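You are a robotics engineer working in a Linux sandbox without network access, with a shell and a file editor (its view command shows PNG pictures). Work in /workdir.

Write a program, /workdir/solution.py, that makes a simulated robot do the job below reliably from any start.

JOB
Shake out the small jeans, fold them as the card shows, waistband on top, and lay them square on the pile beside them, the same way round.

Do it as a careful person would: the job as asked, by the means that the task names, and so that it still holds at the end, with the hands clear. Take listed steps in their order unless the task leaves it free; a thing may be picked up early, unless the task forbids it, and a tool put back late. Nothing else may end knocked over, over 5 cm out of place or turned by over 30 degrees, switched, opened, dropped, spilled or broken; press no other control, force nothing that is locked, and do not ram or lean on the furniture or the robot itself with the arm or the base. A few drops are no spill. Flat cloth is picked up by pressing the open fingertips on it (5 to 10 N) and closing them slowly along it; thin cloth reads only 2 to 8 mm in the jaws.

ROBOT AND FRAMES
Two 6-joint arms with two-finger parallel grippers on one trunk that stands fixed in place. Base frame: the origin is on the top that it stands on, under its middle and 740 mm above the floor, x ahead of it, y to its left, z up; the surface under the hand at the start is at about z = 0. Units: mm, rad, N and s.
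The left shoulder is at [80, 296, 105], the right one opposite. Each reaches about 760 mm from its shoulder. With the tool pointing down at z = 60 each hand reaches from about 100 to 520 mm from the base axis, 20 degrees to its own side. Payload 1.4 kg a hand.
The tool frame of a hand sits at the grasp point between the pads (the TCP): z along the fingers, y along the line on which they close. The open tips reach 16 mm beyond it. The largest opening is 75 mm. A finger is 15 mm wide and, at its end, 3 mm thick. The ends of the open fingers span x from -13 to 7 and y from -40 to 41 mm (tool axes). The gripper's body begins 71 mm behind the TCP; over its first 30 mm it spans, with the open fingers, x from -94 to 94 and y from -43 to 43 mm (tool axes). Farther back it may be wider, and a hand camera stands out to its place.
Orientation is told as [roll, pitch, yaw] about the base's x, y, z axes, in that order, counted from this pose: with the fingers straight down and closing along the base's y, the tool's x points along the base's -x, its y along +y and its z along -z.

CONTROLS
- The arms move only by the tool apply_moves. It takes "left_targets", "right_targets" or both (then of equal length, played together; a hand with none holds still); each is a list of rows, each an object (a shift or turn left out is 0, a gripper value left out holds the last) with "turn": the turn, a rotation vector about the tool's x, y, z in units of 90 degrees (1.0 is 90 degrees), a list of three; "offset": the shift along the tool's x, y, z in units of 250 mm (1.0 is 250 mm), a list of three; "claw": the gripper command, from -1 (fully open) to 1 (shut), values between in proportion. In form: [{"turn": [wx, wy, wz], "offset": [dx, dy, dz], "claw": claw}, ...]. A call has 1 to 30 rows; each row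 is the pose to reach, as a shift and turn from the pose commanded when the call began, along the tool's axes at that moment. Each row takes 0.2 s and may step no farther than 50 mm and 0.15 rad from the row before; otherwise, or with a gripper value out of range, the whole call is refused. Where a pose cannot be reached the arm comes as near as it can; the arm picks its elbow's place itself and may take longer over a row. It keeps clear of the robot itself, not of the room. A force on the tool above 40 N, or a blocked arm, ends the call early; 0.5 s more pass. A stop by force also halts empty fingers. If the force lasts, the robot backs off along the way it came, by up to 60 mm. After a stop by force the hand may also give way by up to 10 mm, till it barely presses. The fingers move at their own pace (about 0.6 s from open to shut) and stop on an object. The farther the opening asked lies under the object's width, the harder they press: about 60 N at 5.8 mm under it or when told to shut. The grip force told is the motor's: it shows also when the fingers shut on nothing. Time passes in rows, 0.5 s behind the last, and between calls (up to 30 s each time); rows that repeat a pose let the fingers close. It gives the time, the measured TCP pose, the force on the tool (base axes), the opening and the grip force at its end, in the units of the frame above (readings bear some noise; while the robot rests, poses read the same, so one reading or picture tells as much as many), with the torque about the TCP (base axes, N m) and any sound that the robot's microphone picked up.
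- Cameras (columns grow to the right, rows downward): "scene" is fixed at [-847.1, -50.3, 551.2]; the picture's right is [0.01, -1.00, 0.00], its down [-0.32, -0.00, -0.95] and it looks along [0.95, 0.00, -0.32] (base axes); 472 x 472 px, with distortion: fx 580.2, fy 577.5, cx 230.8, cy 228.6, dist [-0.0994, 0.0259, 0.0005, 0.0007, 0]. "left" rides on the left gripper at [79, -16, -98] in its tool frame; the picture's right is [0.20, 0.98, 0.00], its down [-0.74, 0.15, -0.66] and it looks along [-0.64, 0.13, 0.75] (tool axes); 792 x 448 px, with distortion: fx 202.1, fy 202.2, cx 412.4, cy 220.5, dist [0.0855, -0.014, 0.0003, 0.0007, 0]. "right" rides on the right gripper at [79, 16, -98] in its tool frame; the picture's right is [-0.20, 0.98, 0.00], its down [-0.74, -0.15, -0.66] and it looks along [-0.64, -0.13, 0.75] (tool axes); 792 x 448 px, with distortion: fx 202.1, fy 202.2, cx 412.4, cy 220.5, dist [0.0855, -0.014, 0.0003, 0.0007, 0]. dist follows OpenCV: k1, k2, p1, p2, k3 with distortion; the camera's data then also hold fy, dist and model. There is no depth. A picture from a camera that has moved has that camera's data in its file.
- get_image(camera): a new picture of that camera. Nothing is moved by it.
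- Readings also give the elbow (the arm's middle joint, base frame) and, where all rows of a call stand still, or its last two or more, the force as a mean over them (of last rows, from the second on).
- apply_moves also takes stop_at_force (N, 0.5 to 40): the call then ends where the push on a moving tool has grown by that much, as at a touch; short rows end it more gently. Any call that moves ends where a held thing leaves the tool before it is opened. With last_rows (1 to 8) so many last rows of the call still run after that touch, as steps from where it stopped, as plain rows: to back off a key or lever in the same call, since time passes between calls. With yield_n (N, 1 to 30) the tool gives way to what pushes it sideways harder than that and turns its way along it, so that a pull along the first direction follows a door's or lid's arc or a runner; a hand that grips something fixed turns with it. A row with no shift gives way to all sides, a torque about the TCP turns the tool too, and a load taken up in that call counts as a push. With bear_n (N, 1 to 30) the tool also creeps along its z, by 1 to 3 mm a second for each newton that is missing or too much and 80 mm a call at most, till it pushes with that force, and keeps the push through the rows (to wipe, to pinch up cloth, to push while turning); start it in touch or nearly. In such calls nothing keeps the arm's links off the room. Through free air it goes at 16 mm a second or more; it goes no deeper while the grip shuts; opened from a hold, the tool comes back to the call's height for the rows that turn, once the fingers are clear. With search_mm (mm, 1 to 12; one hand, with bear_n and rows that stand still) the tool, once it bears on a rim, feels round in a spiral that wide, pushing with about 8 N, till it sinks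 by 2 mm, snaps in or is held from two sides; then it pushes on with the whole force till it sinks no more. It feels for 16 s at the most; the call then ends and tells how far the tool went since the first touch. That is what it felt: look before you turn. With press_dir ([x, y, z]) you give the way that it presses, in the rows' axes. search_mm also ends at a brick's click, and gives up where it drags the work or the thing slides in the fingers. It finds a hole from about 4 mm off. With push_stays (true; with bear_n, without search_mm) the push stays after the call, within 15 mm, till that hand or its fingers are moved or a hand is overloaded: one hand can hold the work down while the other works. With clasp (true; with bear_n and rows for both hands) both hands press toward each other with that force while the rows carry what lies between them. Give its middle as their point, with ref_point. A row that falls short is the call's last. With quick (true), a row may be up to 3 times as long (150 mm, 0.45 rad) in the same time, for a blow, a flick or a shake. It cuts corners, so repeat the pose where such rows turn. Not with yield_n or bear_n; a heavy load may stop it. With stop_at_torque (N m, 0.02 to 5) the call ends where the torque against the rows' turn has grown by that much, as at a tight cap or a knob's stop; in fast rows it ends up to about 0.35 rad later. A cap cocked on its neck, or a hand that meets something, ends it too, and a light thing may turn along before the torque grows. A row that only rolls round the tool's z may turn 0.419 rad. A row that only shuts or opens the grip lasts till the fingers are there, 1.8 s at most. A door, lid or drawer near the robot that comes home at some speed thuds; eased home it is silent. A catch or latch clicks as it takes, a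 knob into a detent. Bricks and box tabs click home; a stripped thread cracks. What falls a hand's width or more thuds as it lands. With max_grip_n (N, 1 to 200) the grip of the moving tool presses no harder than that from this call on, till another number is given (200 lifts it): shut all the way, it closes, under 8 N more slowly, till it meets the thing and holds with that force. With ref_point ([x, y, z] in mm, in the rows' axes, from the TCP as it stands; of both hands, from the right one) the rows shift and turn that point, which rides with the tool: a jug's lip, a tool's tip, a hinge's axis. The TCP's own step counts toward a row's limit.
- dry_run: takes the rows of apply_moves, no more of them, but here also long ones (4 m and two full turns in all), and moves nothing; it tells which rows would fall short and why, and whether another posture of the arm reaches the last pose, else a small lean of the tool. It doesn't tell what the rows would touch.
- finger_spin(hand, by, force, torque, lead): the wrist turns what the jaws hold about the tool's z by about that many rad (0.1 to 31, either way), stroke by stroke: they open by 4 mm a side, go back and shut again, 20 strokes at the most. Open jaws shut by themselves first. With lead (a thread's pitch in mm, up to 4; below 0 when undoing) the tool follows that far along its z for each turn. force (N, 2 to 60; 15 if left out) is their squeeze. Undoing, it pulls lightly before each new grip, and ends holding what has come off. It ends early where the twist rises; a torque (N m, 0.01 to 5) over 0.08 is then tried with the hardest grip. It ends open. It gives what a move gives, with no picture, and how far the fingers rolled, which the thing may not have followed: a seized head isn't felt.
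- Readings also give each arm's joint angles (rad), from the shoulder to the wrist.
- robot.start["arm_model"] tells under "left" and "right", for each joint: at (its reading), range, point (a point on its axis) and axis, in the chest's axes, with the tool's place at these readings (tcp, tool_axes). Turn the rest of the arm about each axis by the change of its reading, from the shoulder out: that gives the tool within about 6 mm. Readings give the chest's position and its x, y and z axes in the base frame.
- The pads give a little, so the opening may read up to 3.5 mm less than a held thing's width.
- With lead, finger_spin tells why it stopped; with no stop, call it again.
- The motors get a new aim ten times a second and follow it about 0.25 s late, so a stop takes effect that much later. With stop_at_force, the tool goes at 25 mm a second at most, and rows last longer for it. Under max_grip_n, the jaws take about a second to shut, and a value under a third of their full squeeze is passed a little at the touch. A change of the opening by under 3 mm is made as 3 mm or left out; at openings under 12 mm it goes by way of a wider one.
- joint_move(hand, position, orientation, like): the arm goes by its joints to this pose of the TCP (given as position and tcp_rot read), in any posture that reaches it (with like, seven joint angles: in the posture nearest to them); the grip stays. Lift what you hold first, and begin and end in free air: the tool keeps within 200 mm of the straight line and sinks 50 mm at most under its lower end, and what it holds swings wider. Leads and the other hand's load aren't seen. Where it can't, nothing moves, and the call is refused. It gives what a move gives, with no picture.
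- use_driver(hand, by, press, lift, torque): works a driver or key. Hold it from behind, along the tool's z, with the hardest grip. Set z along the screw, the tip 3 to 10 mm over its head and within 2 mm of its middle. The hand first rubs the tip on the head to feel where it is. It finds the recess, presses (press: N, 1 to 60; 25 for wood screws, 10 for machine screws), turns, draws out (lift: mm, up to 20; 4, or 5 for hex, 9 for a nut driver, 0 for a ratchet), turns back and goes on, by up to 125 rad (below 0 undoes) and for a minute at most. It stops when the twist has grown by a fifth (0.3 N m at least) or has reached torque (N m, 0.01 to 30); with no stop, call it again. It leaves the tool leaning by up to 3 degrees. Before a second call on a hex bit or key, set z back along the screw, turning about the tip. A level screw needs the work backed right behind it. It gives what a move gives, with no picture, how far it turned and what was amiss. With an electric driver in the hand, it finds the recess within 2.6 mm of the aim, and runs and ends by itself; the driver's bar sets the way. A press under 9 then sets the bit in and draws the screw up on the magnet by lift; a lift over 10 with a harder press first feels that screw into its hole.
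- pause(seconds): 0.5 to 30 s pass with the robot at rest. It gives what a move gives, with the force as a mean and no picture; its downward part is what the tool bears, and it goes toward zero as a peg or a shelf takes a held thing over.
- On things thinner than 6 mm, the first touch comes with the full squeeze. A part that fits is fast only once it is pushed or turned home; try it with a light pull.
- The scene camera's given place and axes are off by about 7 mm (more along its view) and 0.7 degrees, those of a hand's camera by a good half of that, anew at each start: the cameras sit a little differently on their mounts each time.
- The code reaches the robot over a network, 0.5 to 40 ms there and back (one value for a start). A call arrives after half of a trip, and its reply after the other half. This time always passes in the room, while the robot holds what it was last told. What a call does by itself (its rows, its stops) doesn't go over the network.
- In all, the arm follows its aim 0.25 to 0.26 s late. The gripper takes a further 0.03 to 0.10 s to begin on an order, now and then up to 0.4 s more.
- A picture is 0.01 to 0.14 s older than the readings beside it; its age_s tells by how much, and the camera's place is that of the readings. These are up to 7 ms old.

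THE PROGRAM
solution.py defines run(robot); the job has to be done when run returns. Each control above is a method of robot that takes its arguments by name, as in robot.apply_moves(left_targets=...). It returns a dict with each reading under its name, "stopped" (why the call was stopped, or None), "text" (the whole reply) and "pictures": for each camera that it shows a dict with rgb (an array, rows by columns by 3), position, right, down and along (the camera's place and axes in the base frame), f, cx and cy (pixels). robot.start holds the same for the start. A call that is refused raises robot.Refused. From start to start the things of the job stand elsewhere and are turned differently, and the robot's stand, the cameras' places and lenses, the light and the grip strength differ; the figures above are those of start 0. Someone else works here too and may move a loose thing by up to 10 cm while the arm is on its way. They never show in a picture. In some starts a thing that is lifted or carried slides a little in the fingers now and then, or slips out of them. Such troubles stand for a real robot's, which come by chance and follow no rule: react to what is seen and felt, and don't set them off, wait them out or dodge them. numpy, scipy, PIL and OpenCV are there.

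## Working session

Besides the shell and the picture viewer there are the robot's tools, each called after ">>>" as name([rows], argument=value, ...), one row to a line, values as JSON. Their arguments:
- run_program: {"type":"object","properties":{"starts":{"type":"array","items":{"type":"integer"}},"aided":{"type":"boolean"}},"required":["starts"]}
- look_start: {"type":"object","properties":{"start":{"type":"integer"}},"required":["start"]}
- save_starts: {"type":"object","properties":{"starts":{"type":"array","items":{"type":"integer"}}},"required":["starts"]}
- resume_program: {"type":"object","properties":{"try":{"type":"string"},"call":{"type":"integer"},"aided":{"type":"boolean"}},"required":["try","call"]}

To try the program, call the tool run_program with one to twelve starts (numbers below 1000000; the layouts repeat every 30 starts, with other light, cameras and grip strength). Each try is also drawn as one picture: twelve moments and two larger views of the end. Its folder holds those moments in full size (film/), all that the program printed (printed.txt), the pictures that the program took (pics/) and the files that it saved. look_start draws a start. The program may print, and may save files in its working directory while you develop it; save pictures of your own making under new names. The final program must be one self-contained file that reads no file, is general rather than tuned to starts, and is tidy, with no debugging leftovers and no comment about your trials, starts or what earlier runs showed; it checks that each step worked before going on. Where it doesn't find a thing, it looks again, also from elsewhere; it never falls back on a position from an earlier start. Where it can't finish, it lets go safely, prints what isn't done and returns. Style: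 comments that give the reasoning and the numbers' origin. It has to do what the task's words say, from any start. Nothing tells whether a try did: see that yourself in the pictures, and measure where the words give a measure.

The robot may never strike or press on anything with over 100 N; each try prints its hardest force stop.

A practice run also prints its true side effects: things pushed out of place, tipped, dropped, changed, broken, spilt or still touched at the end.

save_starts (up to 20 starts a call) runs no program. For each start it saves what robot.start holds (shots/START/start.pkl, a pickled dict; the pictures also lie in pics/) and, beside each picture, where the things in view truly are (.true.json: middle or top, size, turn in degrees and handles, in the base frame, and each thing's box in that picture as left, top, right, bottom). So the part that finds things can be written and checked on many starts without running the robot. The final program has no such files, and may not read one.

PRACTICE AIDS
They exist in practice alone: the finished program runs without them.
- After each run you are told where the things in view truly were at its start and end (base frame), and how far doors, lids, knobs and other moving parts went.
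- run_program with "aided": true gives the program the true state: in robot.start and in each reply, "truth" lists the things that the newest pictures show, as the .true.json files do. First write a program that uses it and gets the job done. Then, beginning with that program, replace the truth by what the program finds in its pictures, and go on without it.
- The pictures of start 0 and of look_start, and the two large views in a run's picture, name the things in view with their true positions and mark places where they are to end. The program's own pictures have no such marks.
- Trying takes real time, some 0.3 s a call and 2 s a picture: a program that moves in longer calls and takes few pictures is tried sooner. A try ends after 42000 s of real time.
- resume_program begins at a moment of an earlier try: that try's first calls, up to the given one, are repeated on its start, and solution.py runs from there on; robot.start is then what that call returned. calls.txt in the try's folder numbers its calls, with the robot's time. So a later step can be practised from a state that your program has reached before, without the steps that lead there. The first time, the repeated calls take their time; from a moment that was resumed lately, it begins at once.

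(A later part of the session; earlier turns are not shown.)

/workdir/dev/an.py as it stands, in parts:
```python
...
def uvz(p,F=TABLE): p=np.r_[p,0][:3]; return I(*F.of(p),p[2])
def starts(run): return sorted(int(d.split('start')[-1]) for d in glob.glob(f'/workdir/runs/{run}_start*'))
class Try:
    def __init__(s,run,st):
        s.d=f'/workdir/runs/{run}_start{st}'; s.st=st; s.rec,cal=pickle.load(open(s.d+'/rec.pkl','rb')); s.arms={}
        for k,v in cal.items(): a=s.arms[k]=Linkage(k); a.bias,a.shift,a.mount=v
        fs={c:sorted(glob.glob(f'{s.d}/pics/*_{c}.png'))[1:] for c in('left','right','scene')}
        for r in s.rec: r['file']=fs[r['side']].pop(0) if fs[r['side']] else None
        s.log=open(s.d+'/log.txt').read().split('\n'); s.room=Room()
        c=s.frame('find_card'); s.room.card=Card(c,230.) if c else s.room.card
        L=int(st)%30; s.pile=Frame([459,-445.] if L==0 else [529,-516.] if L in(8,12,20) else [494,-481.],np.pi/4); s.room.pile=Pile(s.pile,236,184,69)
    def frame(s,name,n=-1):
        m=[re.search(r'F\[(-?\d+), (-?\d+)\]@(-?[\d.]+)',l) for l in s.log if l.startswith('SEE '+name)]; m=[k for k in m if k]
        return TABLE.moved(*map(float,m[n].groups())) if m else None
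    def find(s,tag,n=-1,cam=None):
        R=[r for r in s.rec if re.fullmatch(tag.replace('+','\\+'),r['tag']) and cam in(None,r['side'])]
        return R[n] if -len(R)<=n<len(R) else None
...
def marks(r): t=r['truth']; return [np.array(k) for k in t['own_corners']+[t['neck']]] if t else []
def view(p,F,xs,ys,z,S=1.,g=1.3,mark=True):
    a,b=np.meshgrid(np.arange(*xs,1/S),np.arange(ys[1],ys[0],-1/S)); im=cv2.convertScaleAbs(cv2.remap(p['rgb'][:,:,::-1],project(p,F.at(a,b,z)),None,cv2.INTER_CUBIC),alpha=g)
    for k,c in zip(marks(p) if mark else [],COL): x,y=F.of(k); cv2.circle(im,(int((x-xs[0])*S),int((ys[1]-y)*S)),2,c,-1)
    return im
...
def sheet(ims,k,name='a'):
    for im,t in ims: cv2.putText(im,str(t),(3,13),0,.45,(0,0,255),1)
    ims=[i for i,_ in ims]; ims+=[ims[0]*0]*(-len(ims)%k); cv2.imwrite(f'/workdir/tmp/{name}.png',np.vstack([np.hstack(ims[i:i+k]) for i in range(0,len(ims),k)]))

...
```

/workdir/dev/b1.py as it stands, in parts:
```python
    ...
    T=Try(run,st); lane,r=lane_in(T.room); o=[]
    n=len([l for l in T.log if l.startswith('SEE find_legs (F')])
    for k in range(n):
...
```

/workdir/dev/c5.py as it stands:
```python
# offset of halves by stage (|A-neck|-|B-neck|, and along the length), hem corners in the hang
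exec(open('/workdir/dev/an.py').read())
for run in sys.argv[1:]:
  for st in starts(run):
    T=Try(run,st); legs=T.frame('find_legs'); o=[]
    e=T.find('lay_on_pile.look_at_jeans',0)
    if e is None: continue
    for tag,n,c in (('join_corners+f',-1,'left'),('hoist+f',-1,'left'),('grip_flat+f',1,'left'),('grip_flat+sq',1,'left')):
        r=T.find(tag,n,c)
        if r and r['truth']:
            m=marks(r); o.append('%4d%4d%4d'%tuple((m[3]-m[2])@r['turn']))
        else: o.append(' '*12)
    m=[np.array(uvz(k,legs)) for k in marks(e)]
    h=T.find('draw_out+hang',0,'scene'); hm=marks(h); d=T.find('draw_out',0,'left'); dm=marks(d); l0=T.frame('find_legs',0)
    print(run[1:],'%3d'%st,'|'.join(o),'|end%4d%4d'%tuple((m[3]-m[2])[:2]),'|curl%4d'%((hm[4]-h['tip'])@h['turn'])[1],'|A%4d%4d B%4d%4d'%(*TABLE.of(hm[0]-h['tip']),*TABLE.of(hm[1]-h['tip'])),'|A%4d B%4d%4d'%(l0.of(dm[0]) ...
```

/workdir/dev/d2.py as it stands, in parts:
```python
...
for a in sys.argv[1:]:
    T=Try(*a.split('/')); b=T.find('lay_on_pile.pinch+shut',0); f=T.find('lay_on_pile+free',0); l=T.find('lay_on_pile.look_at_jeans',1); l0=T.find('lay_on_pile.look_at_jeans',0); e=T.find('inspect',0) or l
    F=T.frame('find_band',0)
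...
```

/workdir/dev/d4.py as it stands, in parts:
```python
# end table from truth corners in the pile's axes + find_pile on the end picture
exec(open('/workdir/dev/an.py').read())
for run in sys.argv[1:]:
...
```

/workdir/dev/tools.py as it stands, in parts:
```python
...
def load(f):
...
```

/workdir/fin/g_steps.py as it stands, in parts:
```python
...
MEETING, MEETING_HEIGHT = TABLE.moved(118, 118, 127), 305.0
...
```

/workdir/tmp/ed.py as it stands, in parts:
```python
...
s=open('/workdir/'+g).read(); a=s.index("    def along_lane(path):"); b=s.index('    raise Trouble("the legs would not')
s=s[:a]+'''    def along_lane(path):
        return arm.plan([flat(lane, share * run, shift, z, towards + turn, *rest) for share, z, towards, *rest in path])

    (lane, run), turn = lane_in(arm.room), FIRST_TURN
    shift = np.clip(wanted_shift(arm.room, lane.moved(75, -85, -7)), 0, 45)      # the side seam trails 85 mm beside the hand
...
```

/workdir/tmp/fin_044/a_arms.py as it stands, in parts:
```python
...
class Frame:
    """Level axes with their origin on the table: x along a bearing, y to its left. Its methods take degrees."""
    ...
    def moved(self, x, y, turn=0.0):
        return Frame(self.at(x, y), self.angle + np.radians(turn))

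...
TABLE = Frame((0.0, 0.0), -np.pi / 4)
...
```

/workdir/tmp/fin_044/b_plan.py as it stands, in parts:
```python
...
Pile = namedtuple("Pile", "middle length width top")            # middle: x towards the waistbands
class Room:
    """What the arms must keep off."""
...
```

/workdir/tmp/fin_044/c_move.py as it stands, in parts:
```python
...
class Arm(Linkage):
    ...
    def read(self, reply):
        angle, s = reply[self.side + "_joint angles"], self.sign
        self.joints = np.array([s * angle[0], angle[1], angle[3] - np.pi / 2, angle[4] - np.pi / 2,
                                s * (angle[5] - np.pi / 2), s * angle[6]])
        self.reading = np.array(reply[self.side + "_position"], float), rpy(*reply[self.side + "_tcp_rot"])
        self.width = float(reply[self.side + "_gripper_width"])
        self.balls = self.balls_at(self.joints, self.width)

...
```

```bash
cd /workdir; sed -n '1,140p' fin/d_cam.py
```

```text
# ------------------------------------------------------------------ seeing
# What the hand hides of the right camera's picture with the jaws at PEEK (pixels); the left one is its mirror image.
HAND_OUTLINE = np.array([(390, 196), (430, 180), (508, 280), (526, 330), (562, 328), (562, 448), (284, 448),
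                         (284, 360), (330, 328), (334, 293)])


def axes_of(pic):
    return np.array([pic["right"], pic["down"], pic["along"]], float)


def pixels(pic, sights):
    """Where directions in the camera's axes fall in its picture; those behind or far beside it fall outside."""
    depth = sights[..., 2]
    x, y = sights[..., 0] / np.maximum(depth, 1e-6), sights[..., 1] / np.maximum(depth, 1e-6)
    k1, k2, p1, p2, k3 = pic["dist"]
    r2 = x * x + y * y
    g = 1 + r2 * (k1 + r2 * (k2 + r2 * k3))
    u = pic["f"] * (x * g + 2 * p1 * x * y + p2 * (r2 + 2 * x * x)) + pic["cx"]
    v = pic["fy"] * (y * g + p1 * (r2 + 2 * y * y) + 2 * p2 * x * y) + pic["cy"]
    return np.where(((depth < 1) | (r2 > 4.4))[..., None], -1e4, np.stack([u, v], -1))      # the lens model ends at 4.4


def unhidden(side, shape):
    """Where a hand's picture shows the room."""
    free = np.zeros(shape[:2], np.uint8)
    free[2:-2, 2:-2] = 1
    return cv2.fillPoly(free, [HAND_OUTLINE * [-1, 1] + [825, 0] if side == "left" else HAND_OUTLINE], 0)


def sampled(pic, points):
    """The colours that a picture shows at a grid of places, and which of them it sees."""
    rgb = cv2.GaussianBlur(pic["rgb"].astype(np.float32), (0, 0), 0.6)
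    uv = pixels(pic, (points - pic["position"]) @ axes_of(pic).T).astype(np.float32)
    seen = cv2.remap(unhidden(pic["side"], rgb.shape), uv, None, cv2.INTER_NEAREST) > 0
    return cv2.remap(rgb, uv, None, cv2.INTER_LINEAR), seen


class Chart:
    """A picture redrawn as seen from straight above; what lies at the given height comes out true to place."""
    CELL = 2.0
    POINTS = TABLE.at(*np.meshgrid(np.arange(-200, 1000, CELL), np.arange(-280, 500, CELL), indexing="ij"))

    def __init__(self, pic, height):
        self.height, self.eye = height, pic["position"]
        self.rgb, self.seen = sampled(pic, self.POINTS + height * UP)
        self.seen &= length((self.POINTS - pic["position"])[..., :2]) < 2.0 * pic["position"][2]    # not too slanting
        # Blue against red, counted from the light table's, doesn't change with shade or colour cast.
        blue, light = np.log((self.rgb[..., 2] + 8) / (self.rgb[..., 0] + 8)), self.rgb.sum(-1)
        if not self.seen.any():
            raise Trouble("the camera doesn't show the table")
        self.cast = pic.get("cast") or np.median(blue[self.seen & (light >= np.percentile(light[self.seen], 70))])
        self.blue = blue - self.cast
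        self.light = light / (np.percentile(light[self.seen], 80) + 1)
        # Denim has 0.3 to 0.6; closing bridges its yellow stitches.
        self.denim = ndimage.binary_closing(self.seen & (ndimage.gaussian_filter(self.blue, 0.7) > 0.14), iterations=2)


def viewpoint(arm, points, avoid=()):
    """A posture from which the hand's camera sees all these points, from as near and as steeply as it can."""
    lens = arm.robot.start["pictures"][arm.side]
    free = ndimage.distance_transform_edt(unhidden(arm.side, lens["rgb"].shape))

    def merit(q):
        place, axes = arm.camera_on(*arm.pose_at(q))
        sight = points - place[:, None]
        far, uv = length(sight), pixels(lens, sight @ np.swapaxes(axes, 1, 2))
        margin = ndimage.map_coordinates(free, [uv[..., 1], uv[..., 0]], order=0)
        balls, radii = arm.balls_at(q)
        balls = balls[:, None, 16:] - place[:, None, None]
        along = np.clip((balls * sight[:, :, None]).sum(-1) / far[..., None] ** 2, 0, 1)
        hidden = (length(balls - along[..., None] * sight[:, :, None]) < radii[16:]).any(-1)
        sharp = (sight[..., 2] / far) ** 2 * 400 / np.maximum(far, 220)
        value = (np.clip(margin / 20, 0, 1) * ~hidden * (3 + sharp)).mean(-1) - 0.1 * abs(q - arm.aim).max(-1)
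        for taken in avoid:
            value -= np.maximum(1 - length(place - taken) / 120, 0)
        return np.where(arm.room.clearance(arm, q, PEEK, 110.0) > 22, value, -9)

    rng = np.random.default_rng(0)
    q = rng.uniform([-1.0, -1.2, -1.0, -1.6, -1.2, -1.95], [1.0, 0.8, 1.0, -0.12, 1.2, 1.95], (2500, 6))
    q[:, 0] += bearing(points.mean(0) - arm.base)
    for spread in (0.3, 0.2, 0.1):
        best = q[np.argsort(-merit(q))[:12]]
        q = np.vstack([best, np.repeat(best, 50, 0) + rng.normal(0, spread, (600, 6))])
        q = np.clip(q, Q_LOW + 0.03, Q_HIGH - 0.03)
    return q[merit(q).argmax()]


def look_for(arm, points, find, name):
    """What find makes of a picture of these points. While it gives None, the hand looks again from elsewhere."""
    places = []
    for _ in range(3):
        arm.go(viewpoint(arm, points, places))
        pic = arm.picture()
        found = find(pic)
        if found is not None:
            return found
        places.append(pic["position"])
        points = points + 0.3 * (points - points.mean(0))
    raise Trouble("%s was not found" % name)


# ------------------------------------------------------------------ calibration
# The hand lies degrees from where it is read, which is centimetres in a picture from 40 cm. The table's mottling
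# must look the same from every posture; that gives the joints' hidden angles, and so the true camera and fingertips.
def corrected(arm, pic, bias, shift, mount):
    """A picture as told by the robot, with its camera where a further bias and shift and this mount put it."""
    p0, R0 = arm.reading_at(pic["joints"])
    p1, R1 = arm.pose_at(pic["joints"] + bias)
    off = arm.camera_on(p1 + shift + R1 @ mount[:3], R1)[0] - arm.camera_on(p0, R0)[0]
    right, down, along = axes_of(pic) @ (R1 @ rotmat(mount[3:]) @ R0.T).T
    return dict(pic, position=pic["position"] + off, right=right, down=down, along=along)


def mottling(chart):
    """The fine pattern of the bare table, and where it shows."""
    light = np.log(chart.light + 0.03)
    bare = chart.seen & (ndimage.gaussian_filter(light, 1) > -0.4) & (abs(ndimage.gaussian_filter(chart.blue, 1.5)) < 0.07)
    bare = cv2.erode(bare.astype(np.float32), np.ones((9, 9)))
    fine, broad = (cv2.GaussianBlur(light * bare, (0, 0), s) / (cv2.GaussianBlur(bare, (0, 0), s) + 1e-4)
                   for s in (1.2, 4))
    spots = (fine - broad) * bare
    return np.clip(spots / (np.sqrt((spots ** 2).sum() / (bare.sum() + 1)) + 1e-6), -3, 3).astype(np.float32), bare


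def same_spots(first, second, search, half=20):
    """Pairs of places where two mottlings show the same patch of table; search and half count cells."""
    (a, a_bare), (b, b_bare), pairs, wide = first, second, [], half + search
    for i in range(wide, a.shape[0] - wide, half):
        for j in range(wide, a.shape[1] - wide, half):
            patch = np.s_[i - half:i + half + 1, j - half:j + half + 1]
            if min(a_bare[patch].mean(), b_bare[patch].mean()) < 0.5:
                continue
            fit = cv2.matchTemplate(b[i - wide:i + wide + 1, j - wide:j + wide + 1], a[patch], cv2.TM_CCORR_NORMED)
            r, c = np.unravel_index(fit.argmax(), fit.shape)
            if fit[r, c] > 0.35 and 0 < r < 2 * search and 0 < c < 2 * search:
                dr, dc = ((v[0] - v[2]) / (2 * (v[0] + v[2]) - 4 * v[1] - 1e-9)
                          for v in (fit[r - 1:r + 2, c], fit[r, c - 1:c + 2]))
                off = (r + dr - search) * TABLE.x + (c + dc - search) * TABLE.y
                pairs.append([Chart.POINTS[i, j], Chart.POINTS[i, j] + Chart.CELL * off])
    return np.reshape(pairs, (-1, 2, 3))
```

```bash
cd /workdir; cat > dev/cl.py <<'E'
exec(open('/workdir/dev/an.py').read())
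import json
class Clean:
    def __init__(s,run,st):
        s.d=f'/workdir/runs/{run}_start{st}'; s.files=[f for f in sorted(glob.glob(s.d+'/pics/*.png')) if '000_' not in f]
        s.sides=''.join('L' if 'left' in f else 'R' for f in s.files); s.room=Room()
        L=int(st)%30; s.pile=Frame([459,-445.] if L==0 else [529,-516.] if L in(8,12,20) else [494,-481.],np.pi/4); s.room.pile=Pile(s.pile,236,184,69)
        k=s.sides.rindex('L'); s.after=k+1; j=k
        while s.sides[j]=='L': j-=1
        s.drags=list(range(j+1,k+1)); s.join=j
    def pic(s,i):
        f=s.files[i]; p={k:np.array(v) if isinstance(v,list) else v for k,v in json.load(open(f[:-3]+'json')).items()}
        return dict(p,rgb=cv2.imread(f)[:,:,::-1].copy(),side='left' if 'left' in f else 'right',truth=None)
E
cat > dev/e1.py <<'E'
# clean run: last drag, fold state, end state
exec(open('/workdir/dev/cl.py').read())
run=sys.argv[1]; ims=[]; S=float(os.environ.get('S',.66))
for st in sys.argv[2:] or starts(run):
    T=Clean(run,st); print(st,T.sides[8:],len(T.drags))
    a=view(T.pic(T.drags[-1]),TABLE,(60,460),(-20,260),6,S); b=view(T.pic(T.after+1),TABLE,(60,560),(-20,260),20,S)
    c=view(T.pic(-1),T.pile.moved(0,0,180),(-165,165),(-140,140),102,S)
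    ims.append((np.hstack([a,b,c]),st))
sheet(ims,2)
E
python3 dev/e1.py 045
```

```text
1020 RRRRLRRRLLLLRRRR 4
1051 RRRRLRRRLRRRR 1
1082 RRRRLRRRLLRRRR 2
1113 RRRRLRRRLRRRR 1
1144 RRRRLRRRLRRRR 1
1175 RRRRLRRRLLRRRR 2
1206 RRRRLRRRLRRRR 1
1237 RRRRLRRRLRRRR 1
1268 RRRRLRRRLRRRR 1
1299 RRRRRLRRRLLRRRR 2
1330 RRRRLRRRLLLRRRR 3
1361 RRRRLRRRLLLLLLRRRR 6
```

View /workdir/tmp/a.png

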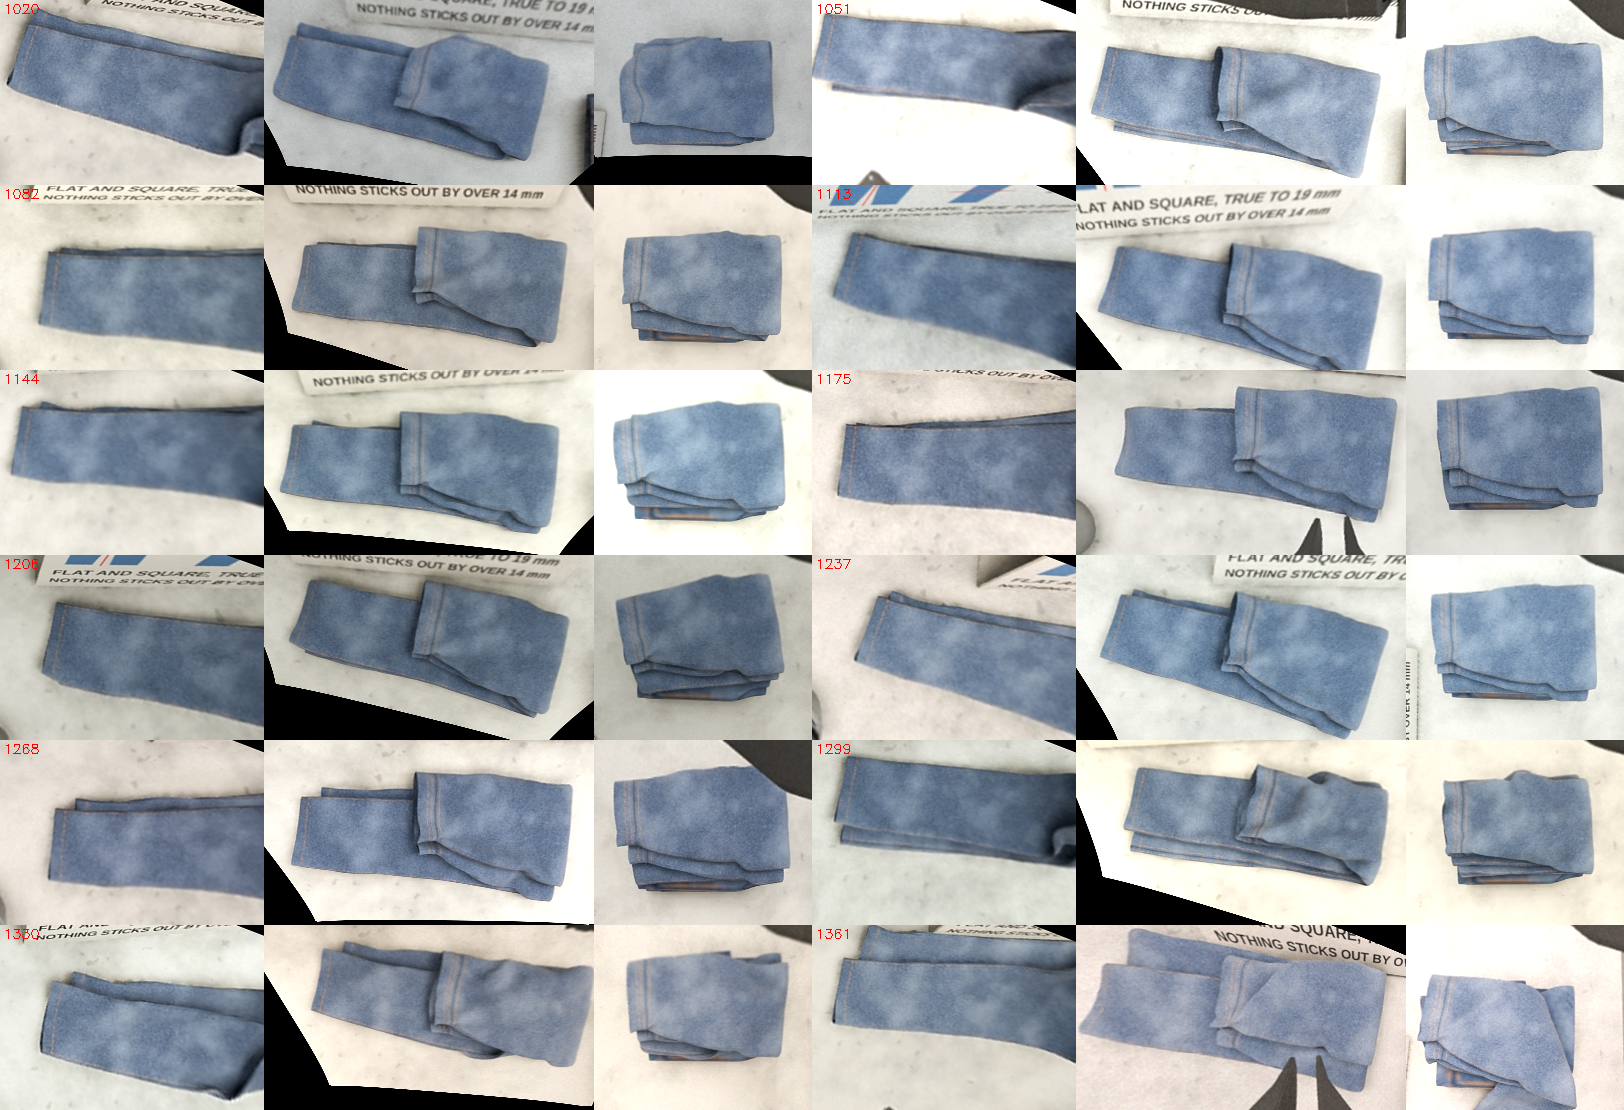

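```bash
cd /workdir; cat dev/b7.py dev/b8.py dev/c4.py; python3 dev/c5.py 040 041 042 043 | sort -k7 -n | cut -c1-160; python3 dev/b7.py 044/691 044/797 044/978 044/665 044/830
```

```text
# b7.py RUN/start...: join, hand-over and hang
exec(open('/workdir/dev/an.py').read())
ims=[]; W=220
for a in sys.argv[1:]:
    T=Try(*a.split('/')); band=MEETING
    R=lambda tag,n:cv2.convertScaleAbs(cv2.imread(T.find(tag,n,'right')['file'])[::-1,::-1][:,150:598],alpha=1.5)
    r=T.find('spread',-1,'left'); ims.append((zoom(T.pic(r),marks(r)[4],(330,330),W/330),a))
    ims.append((R('join_corners',-1),'over'))
    r=T.find('join_corners+f',-1,'left'); ims.append((zoom(T.pic(r),r['tip']-20*UP,(220,220),1),'joined'))
    ims.append((R('grip_flat+sq',0),'open')); ims.append((R('grip_flat+sq',1),'shut'))
    r=T.find('grip_flat+f',3,'left'); ims.append((zoom(T.pic(r),band.at(30,0,230),(240,240),W/240,1.6),'L'))
    r=T.find('draw_out+hang',0,'scene'); ims.append((zoom(T.pic(r),r['tip']-320*UP+TABLE.at(40,0),(680,680),W/680),'hang'))
sheet([(cv2.resize(i,(W,W)),t) for i,t in ims],7)
# b8.py RUN/start...: drag end and fold-back from the left camera
exec(open('/workdir/dev/an.py').read())
ims=[]
for a in sys.argv[1:]:
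    T=Try(*a.split('/')); legs=T.frame('find_legs')
    for tag,n in (('draw_out',-1),('fold_waist_back+f',0),('fold_waist_back+f',1),('fold_waist_back+free',0)):
        r=T.find(tag,n,'left'); ims.append((zoom(T.pic(r),legs.at(270,60,60),(380,290),1),a+' '+tag[-6:]))
        print(a,tag[-6:],'tip',uvz(r['tip'],legs),[uvz(k,legs) for k in marks(r)[2:]])
sheet(ims,4)
exec(open('/workdir/dev/an.py').read())
ims=[]
for a in sys.argv[1:]:
    T=Try(*a.split('/'))
    for r in T.rec:
        if r['tag'] in('draw_out','fold_waist_back+free') and r['side']=='left': ims.append((view(T.pic(r),TABLE,(-20,480),(-20,320),6,.75),a+' '+r['tag']))
        if r['tag']=='draw_out+hang' and r['side']=='scene': ims.append((cv2.resize(zoom(T.pic(r),r['tip']-340*UP+TABLE.at(40,0),(1060,720),.4),(375,255)),'hang'))
sheet(ims,4)
43 479   -2   3  19|   5  -2  18|   0   3  20|   3   7  20 |end   3   7 |curl  70 |A -14 -64 B  27 -30 |A   0 B  17  34
40 316    4   2  25|   4   0  24|   3   2  24|   2  12  24 |end   5  14 |curl  71 |A  13 -32 B  53 -27 |A   8 B  37   8
42 159    0   4  15|   2   0  13|   1   2  12|   7  17  21 |end   2  19 |curl  31 |A  12  -3 B  24 -37 |A  67 B  13   1
43 534   -1   0  26|   2   0  25|   2   2  26|   5   9  28 |end   2  12 |curl  81 |A   6 -45 B  57 -17 |A   9 B  37  33
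40 223    0   1  18|   1   1  17|   0   4  17|   0   6  16 |end   0  15 |curl  37 |A  17 -57 B  50 -57 |A  15 B  24   2
40 287   -9   2 -14|  -7   1 -18|  -7   1 -18| -11   1 -19 |end   4 -29 |curl  70 |A  38 -23 B  57  -8 |A   4 B 112  94
41  86   -6   3   7|  -6   1   5|  -7   1   5|  -2   6   7 |end  -2  -2 |curl  61 |A  11 -61 B  62 -44 |A  10 B  21  28
41 119    3   0  22|   4   1  19|   4   1  19|   1   6  19 |end   0  21 |curl -37 |A  -1 -34 B  32  -5 |A   1 B  33  65
41 200    2   3  15|   9   1  21|   2   3  22|   5  11  22 |end  17   8 |curl  65 |A  68   5 B  48 -81 |A 102 B  17  13
41 259    1   1   5|   2   1   0|   3   2   0|  -2   6   0 |end   4  -7 |curl  82 |A   2 -22 B  33 -17 |A   9 B  25  25
41 312    0   2  24|   4   1  23|   1   4  23|   4   8  23 |end   5   8 |curl  72 |A   2 -43 B  46 -29 |A   9 B  22  15
42  48   -2   3  12|   0   1  14|  -4   2  12|  -1  15  13 |end  25  -2 |curl  80 |A  21 -44 B  50 -24 |A  12 B  11  35
42  86    2   2  -3|   2   1  -9|   4   1 -10|   4   6  -8 |end   5 -14 |curl  89 |A  36 -61 B  61 -39 |A   0 B  25  20
42 165   -2   2  -8|  -1   1 -13|  -2   0 -14|  -4   8  -8 |end   3 -14 |curl  71 |A  15 -40 B  43 -38 |A  47 B  21  22
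43  48   -1   2  -5|  -1   1 -11|  -1   2 -12|   0   8 -11 |end   8 -24 |curl  94 |A  36 -20 B  59  -9 |A   6 B  20  28
43  86   -2   3  14|   3   1  17|  -1   3  17|   6  11  21 |end  -2   8 |curl  53 |A -24 -69 B  49 -55 |A   0 B  11  26
43 294   -3   2  14|  -4   1   8|  -6   3   8|  -5  10  10 |end  -2  -6 |curl  68 |A -18 -25 B  39 -25 |A  12 B  25  10
43 445   -1   3   9|   3   1  12|   0   4  12|   2   8  13 |end   6   2 |curl  74 |A  12 -43 B  49 -41 |A   3 B  40  17
43 560    7   2  15|  12   1  14|   8   3  18|  13  10  18 |end  11   7 |curl  79 |A  -6 -23 B  45 -43 |A  40 B  34   7
40  34   -5   3   0|  -4   2  -6|  -3   2  -6|  10  30  19 |end   3 -12 |curl  68 |A  13 -54 B  52 -33 |A  10 B  38  22
40  97   -3   5   4|   0   2   9|   0   3   9|   5  17  15 |end   1   2 |curl  71 |A  12 -61 B  48 -56 |A  12 B  16  11
40 188   -2   2   8|   0   2   4|   1   2   3|   0   7   4 |end   3  -7 |curl  78 |A  12 -52 B  50 -31 |A   2 B  24  19
40 358   10   3   5|  11   2   0|  12   2  -1|  10   8   2 |end  11  -2 |curl  85 |A  -3 -29 B  29 -30 |A  24 B  51  38
41 147    5   2   7|   7   2   3|   7   2   2|   4   9   2 |end   8  -3 |curl  76 |A  45   6 B  36 -44 |A  65 B  45  14
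41 294    2   4  27|   7   2  29|   7   3  29|   9   7  32 |end  15  18 |curl -21 |A   5 -31 B  54 -19 |A  12 B  42  12
41 381    0   1  12|   0   2   7|   0   2   7|   0  10   8 |end   1   0 |curl  76 |A   3 -52 B  43 -37 |A   8 B  50  48
42 147    7   3  10|   9   2  10|  11   2  11|   6  11   7 |end   5   1 |curl  45 |A  -6 -11 B  30 -24 |A  23 B   3   5
42 200    6   3  11|   6   2   9|   8   2   9|   9   8   9 |end  13   0 |curl  84 |A  35   5 B  43 -51 |A  68 B  34   8
42 221    1   3  13|   2   2  14|   2   3  14|   1  11  16 |end  -3   9 |curl  59 |A -21 -46 B  38 -29 |A   5 B  24  17
42 250    1   2   5|   4   2   4|   4   3   5|   3   6   8 |end   1  -5 |curl  64 |A  17 -49 B  48 -30 |A  13 B  19  32
42 294    6   3  11|   8   2  11|   8   3  12|  12   8   8 |end  13   3 |curl  92 |A  31 -26 B  50 -33 |A  11 B  55  20
43 548    0   2   6|   1   2   2|   3   2   3|   0   4   0 |end  10  -8 |curl  69 |A  29 -43 B  49 -27 |A   0 B  17  20
43 589   -5   3  -4|  -6   2 -11|  -4   1 -11|  -6   7 -12 |end   9 -25 |curl  93 |A   0 -32 B  25 -28 |A   6 B  21  15
43 619    7   3   9|  10   2   5|  11   3   5|  20  17  18 |end  13   7 |curl  71 |A  -1 -46 B  35 -54 |A  27 B  61  35
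43 718    5   2   7|   5   2   3|   6   2   3|   6   8   4 |end  10  -4 |curl  96 |A  14 -24 B  49 -30 |A  22 B  23  15
40  61    0   2  10|   0   3  12|   0   3  12|  26  24  33 |end   1   0 |curl  53 |A   8 -45 B  43 -49 |A  24 B  38  15
40  85    0   2  17|   1   3  14|   0   3  12|   1  13  12 |end   5  -4 |curl  82 |A  14 -57 B  47 -30 |A   9 B  34  36
40 126    4   1  17|   4   3  13|   5   3  13|   1   8  14 |end   7   5 |curl -16 |A   4 -20 B  46  -7 |A   8 B  42  21
40 159    5   3   8|   7   3   1|   7   3   0|   5  10  -2 |end   9 -13 |curl  66 |A  63  24 B  61 -45 |A 118 B  59   2
40 250   -5   4   7|  -1   3   8|  -5   2   9|   0   5  11 |end  -3  -4 |curl  67 |A  -9 -80 B  62 -45 |A   4 B  32  25
41 165  -10   4   2|  -7   3  -2|  -6   2  -2| -11   8  -7 |end   6 -29 |curl -29 |A  19 -19 B  60 -19 |A   9 B  80 123
41 221   -5   2   6|  -4   3   2|  -4   3   2|  -6   8   1 |end  -1  -8 |curl -36 |A   7 -33 B  44 -26 |A   6 B  28   2
41 330    0   1  20|   6   3  21|   3   3  22|  12  15  27 |end   1   7 |curl  66 |A   4 -45 B  51 -35 |A  15 B  34   8
42 119    3   2   6|   5   3   1|   6   2   0|   4   5  -4 |end   6  -8 |curl  71 |A  11 -52 B  30 -16 |A   1 B  32  35
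42 126    1   2  14|   4   3   9|   4   3   9|   0   8  11 |end   0   5 |curl  76 |A  -4 -14 B  24 -17 |A  11 B  33  12
42 287    0   3  18|   3   3  13|   4   3  12|   2   5  10 |end   6   1 |curl  50 |A  21 -27 B  46 -21 |A   3 B  20  12
41  48   -1   3  14|  -3   4  18|   0   4  18|   1  16  15 |end   0  -4 |curl -41 |A  20 -27 B  57   6 |A  49 B  80  78
43 621    5   3  20|   6   4  17|   6   4  17|   7  12  18 |end  10   4 |curl  87 |A  41  38 B  56 -31 |A 116 B  98  76
```

View /workdir/tmp/a.png

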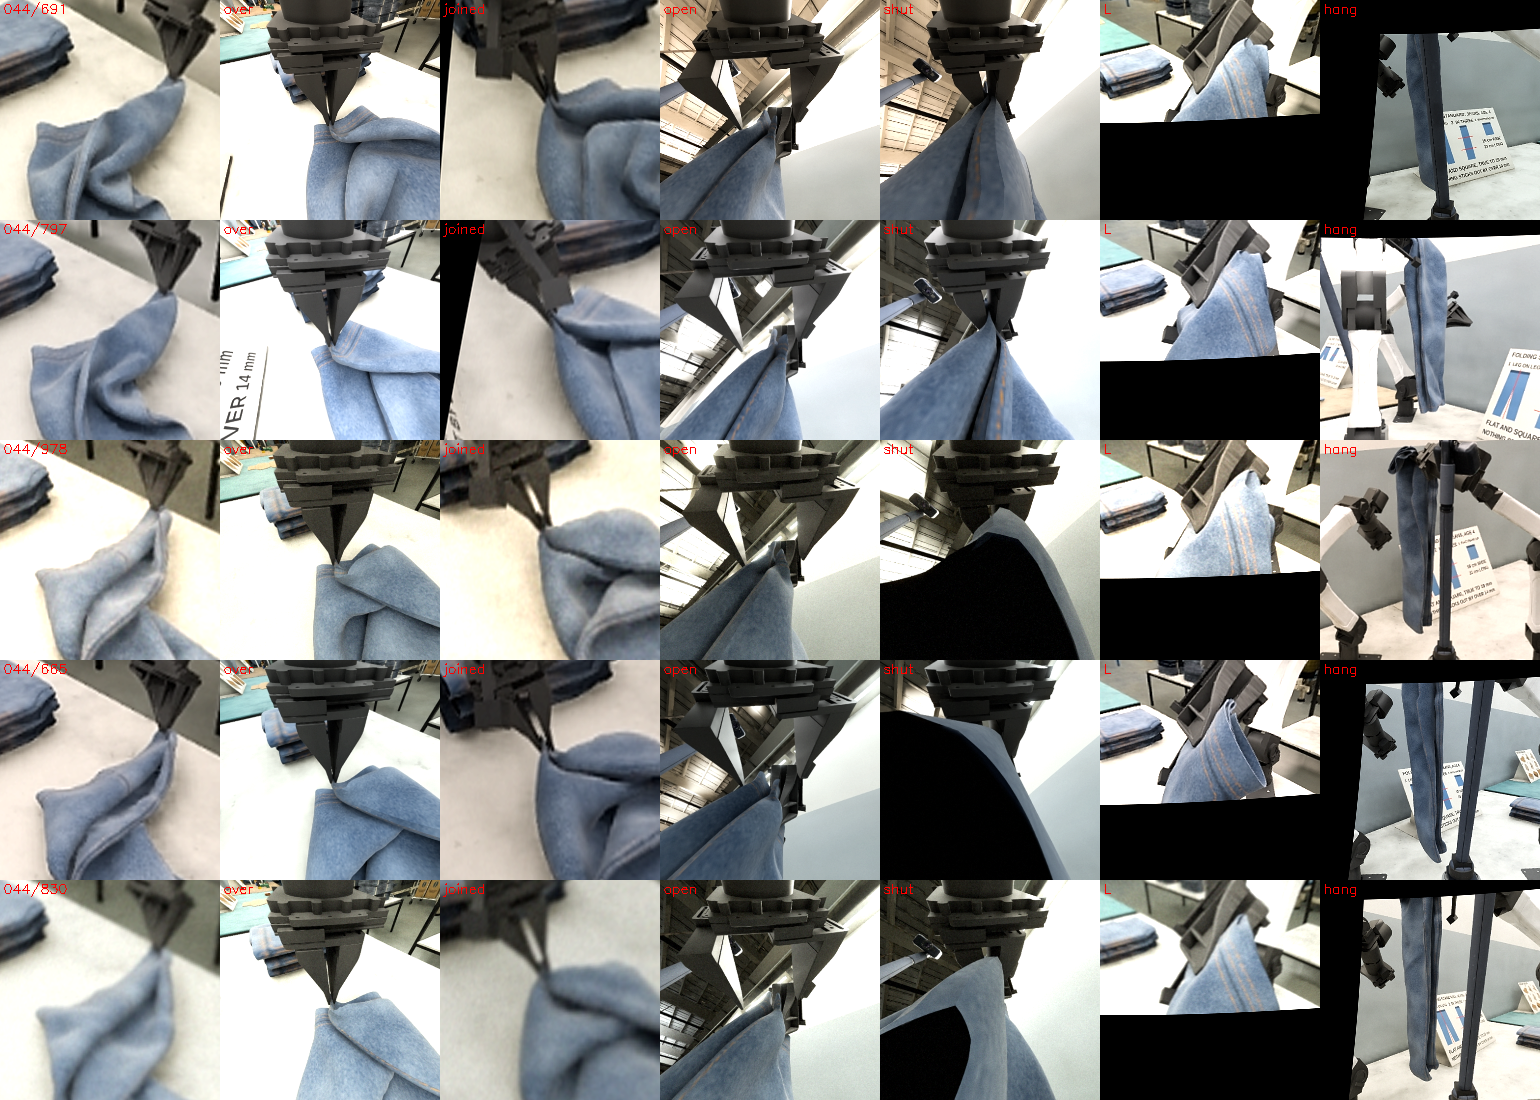

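```bash
cd /workdir; cat > dev/d5.py <<'E'
# grip geometry (tool frame) vs outcome
exec(open('/workdir/dev/an.py').read())
rows=[]
for run in sys.argv[1:]:
  for st in starts(run):
    T=Try(run,st); legs=T.frame('find_legs'); e=T.find('lay_on_pile.look_at_jeans',0)
    if e is None: continue
    def tool(r,ks): return ' '.join('%4d%4d%4d'%tuple((marks(r)[k]-r['tip'])@r['turn']) for k in ks)
    j=T.find('grip_flat+f',0,'left'); s=T.find('grip_flat+sq',0,'left'); h=T.find('draw_out+hang',-1,'scene'); f=T.find('fold_waist_back+f',0,'left')
    w=[float(l.split()[-1].strip(')')) for l in T.log if l.startswith('SEE find_legs')][0]
    m=[np.array(uvz(k,legs)) for k in marks(e)]
    hj=T.find('hoist+f',-1,'left')
    rows.append(f"{run[1:]}/{st:<3} hoist {tool(hj,[2,3])} |L {' '.join('%4d%4d%4d'%tuple(np.array(uvz(k,MEETING))-[0,0,305]) for k in marks(s)[2:])} |hang {tool(h,[2,3,4])} |w{w:4.0f} |f0 {'%4d%4d%4d'%tuple(np.array(uvz(marks(f)[4],legs))-uvz(f['tip'],legs))} |n-B {'%4d%4d'%tuple((m[4]-m[2])[:2])}")
print('\n'.join(rows))
E
python3 dev/d5.py 042 043 044; python3 dev/b8.py 044/691 044/797 044/978 044/830 >/dev/null
```

```text
42/48  hoist    1   0  -2    1   1  12 |L   -1 -15   2    5   4   8  101 -10   1 |hang  -72  14 -20  -65  39 -19  -16  82  29 |w  -5 |f0  -50  20 -65 |n-B   33  91
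42/86  hoist    2   7   2    4   9  -6 |L    2   4   4   -8  16   0  107   8   9 |hang  -66   9 -24  -59  15 -37  -17  87  -2 |w  12 |f0  -45   9 -75 |n-B   14  69
42/119 hoist   -7   6  -1   -1   9   0 |L  -11  -5  16  -16  13  10  101  -1  18 |hang  -80  10 -36  -74  15 -40  -38  74  28 |w  21 |f0  -59  26 -49 |n-B   -2 112
42/126 hoist    0   3 -12    3   6  -3 |L  -10 -21   5   -7   2   4   77 -11  -2 |hang  -61  11 -32  -59  21 -20  -23  69  41 |w  -4 |f0  -50  24 -50 |n-B    1 106
42/147 hoist    4   9  -3   14  11   6 |L   -4  -9   6    0   8   0   74 -12  -9 |hang  -72  18 -24  -64  32 -16  -33  50  61 |w -10 |f0  -47  40 -38 |n-B   17  98
42/159 hoist   -5   1   1   -2   2  14 |L   -2  -3  15   10   9  15   87 -23   1 |hang  -71  16 -13  -53  42   0  -17  28  71 |w  23 |f0  -38  55 -30 |n-B   28 105
42/165 hoist    7   4   9    5   5  -3 |L    6  -4   3  -10   9   6   92 -18   1 |hang  -70  16 -21  -74  24 -31  -28  75  31 |w -30 |f0  -42  36 -53 |n-B   10 102
42/200 hoist   -1   2   0    5   5   9 |L   -2  -7  11    5  12   4  106  -4  13 |hang  -67  15 -15  -54  22  -9  -18  84  31 |w -17 |f0  -47  15 -63 |n-B    2 108
42/221 hoist   -4   5  -4   -2   8  10 |L  -10  -9  18    0  11  18   98  -2  20 |hang  -69  14 -28  -63  35 -22  -20  68  35 |w   6 |f0  -49  26 -50 |n-B    1 109
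42/250 hoist   -2   2   0    2   5   4 |L   -4  -9   8    0  16   6  105 -11   3 |hang  -67  13 -26  -63  21 -18  -22  65  49 |w  -3 |f0  -47  31 -48 |n-B    2 111
42/287 hoist   -6   3 -14   -3   7  -1 |L  -16 -16   6  -11  11   2   87  -1  23 |hang  -63   2 -50  -59   9 -39  -43  51  30 |w   2 |f0  -56  23 -35 |n-B   -8 106
42/294 hoist   -1   3   4    7   5  15 |L   -1 -19  14    3  10   3  110  -6  12 |hang  -80  20 -33  -66  28 -23  -28  94  -2 |w  -5 |f0  -49   4 -68 |n-B   38  78
43/48  hoist    7   0   8    6   1  -2 |L    8   2  -1   -6  11   0  109   5   6 |hang  -63  18 -12  -62  23 -27   -7  94  18 |w 131 |f0  -37  15 -79 |n-B    1  90
43/86  hoist    4   8 -10    8   9   6 |L   -2   0  -2   12  21   0  105   6 -16 |hang  -55  11 -27  -47  25  -7  -15  56  47 |w 140 |f0  -38  37 -51 |n-B   -5 108
43/294 hoist    3   1   7   -1   3  16 |L    1  -6   6    2   6  14  103 -13  -2 |hang  -70  17 -24  -70  37 -18  -23  68  47 |w 119 |f0  -42  33 -47 |n-B    2 108
43/445 hoist    1   3   0    4   5  13 |L    1  -7   8   11   9   9  107  -7  -1 |hang  -66  11 -24  -57  32 -18  -11  74  25 |w 130 |f0  -43  24 -62 |n-B    7 105
43/479 hoist   -5   6   0    0   3  18 |L   -6  -6  12   10  12  14  107  -2   7 |hang  -73  12 -31  -67  26 -14  -26  70  29 |w 130 |f0  -45  20 -52 |n-B    3 112
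43/534 hoist    0   3  -4    3   2  20 |L  -10 -19  12   10   8  14   95  -3  19 |hang  -73  16 -23  -60  34  -3  -29  80  25 |w 134 |f0  -54   6 -55 |n-B  -11 106
43/548 hoist   -1   8  -3    0  11   0 |L   -9  -4   8  -14  17   7   98   2  14 |hang  -67  14 -35  -66  19 -35  -38  69  38 |w 127 |f0  -56  30 -43 |n-B   -5 107
43/560 hoist   -2   4  -1   10   6  12 |L   -6  -3   9   13  16   4  112  -5  -2 |hang  -71  15 -26  -54  28 -10  -18  79  30 |w 131 |f0  -46  26 -61 |n-B    5 112
43/589 hoist   12   8  13    6  10   2 |L    4  -1   3  -11   7   7  105  -2   8 |hang  -68  20 -19  -73  27 -31  -26  93  22 |w 125 |f0  -47  15 -64 |n-B   -4  93
43/619 hoist    7   8   0   17  11   5 |L   -5   5   2    7  23  -7  109  -4  -8 |hang  -71  22 -20  -47  41  -5  -27  69  59 |w 132 |f0  -51  29 -53 |n-B    6 112
43/621 hoist   -6   5 -10    0   9   7 |L  -13  -8  14    1  15  10   93   4  27 |hang  -78  13 -40  -65  33 -28  -29  86   7 |w 149 |f0  -57   9 -64 |n-B    0 106
43/718 hoist    6   7   7   12   9  10 |L    2  -4   5    5  11   0  112  -8   8 |hang  -72  23 -21  -64  34 -17  -25  96  17 |w 124 |f0  -48  15 -69 |n-B    1 107
44/654 hoist    6   3  -9   16   6   4 |L  -10 -19   1    1   4  -4   97  -4  16 |hang  -69  19 -36  -60  30 -18  -25  90  18 |w 111 |f0  -51  13 -66 |n-B   -7 114
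44/665 hoist    0  16   3    4  19   0 |L   -6   5   5   -9  27  -2  103  13  -4 |hang  -65  14 -29  -54  22 -22  -34  67  39 |w 126 |f0  -46  24 -49 |n-B   -4 102
44/691 hoist   -5   0  -6  -12   2  13 |L   -6  -8  10    6  17  21  109   4  28 |hang  -65  10 -14  -56  36 -11   -1  90 -16 |w 138 |f0  -43   4 -83 |n-B   35  59
44/741 hoist   -3   7   1   -2   9  -2 |L   -3  -2  10   -9  21  12   87  -9   8 |hang  -70  15 -23  -60  29 -18  -27  65  53 |w 130 |f0  -51  34 -49 |n-B   -7 106
44/759 hoist    1   2  -2   12   3  -8 |L    1   3  10   -3  14   1  101  -8   1 |hang  -70  18 -17  -53  22 -24  -13  78  34 |w 121 |f0  -48  23 -69 |n-B    2 106
44/797 hoist   -7   4  -8   -9   8  11 |L   -8 -16  11    0   9  14   94  -1  43 |hang  -67  13 -21  -57  31 -28   -3  93 -22 |w 140 |f0  -44  -4 -85 |n-B   36  47
44/830 hoist   -2   4  -1   12   7  -2 |L   -6  -4  10   -4  11  -4  106  -7  11 |hang  -69  14 -26  -56  19 -27  -28  79  28 |w 113 |f0  -52  20 -61 |n-B   -2 108
44/867 hoist    2   8   6    8  11   3 |L   -3  -9  11   -5  12   7  111  -4  18 |hang  -80  23 -26  -74  31 -27  -39  98  10 |w 124 |f0  -59   7 -63 |n-B   -8 107
44/885 hoist    0   4   3    0   6   5 |L   -4  -3   8   -3  23   7  104 -10  10 |hang  -77  18 -25  -53  45  -3  -42  69  52 |w 122 |f0  -59  34 -41 |n-B    0 106
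44/928 hoist    4   6   5    6   7  -4 |L   -3 -13   7  -13  -5   4   95 -15  14 |hang  -72  23 -24  -77  28 -29  -36  88  38 |w 124 |f0  -55  18 -58 |n-B  -10 104
44/949 hoist    6  10  15   11  10   7 |L    4   0   8    0  10   2  111  -5  14 |hang  -76  23 -12  -67  29 -19  -27 100  13 |w 124 |f0  -50   6 -72 |n-B   -4  86
44/978 hoist   -3   1  -3   -2   3   8 |L   -5  -9   9   -1  11   5   97  -2  10 |hang  -76  21 -23  -53  38 -26  -10  85  15 |w 117 |f0  -45  18 -67 |n-B   22 103
```

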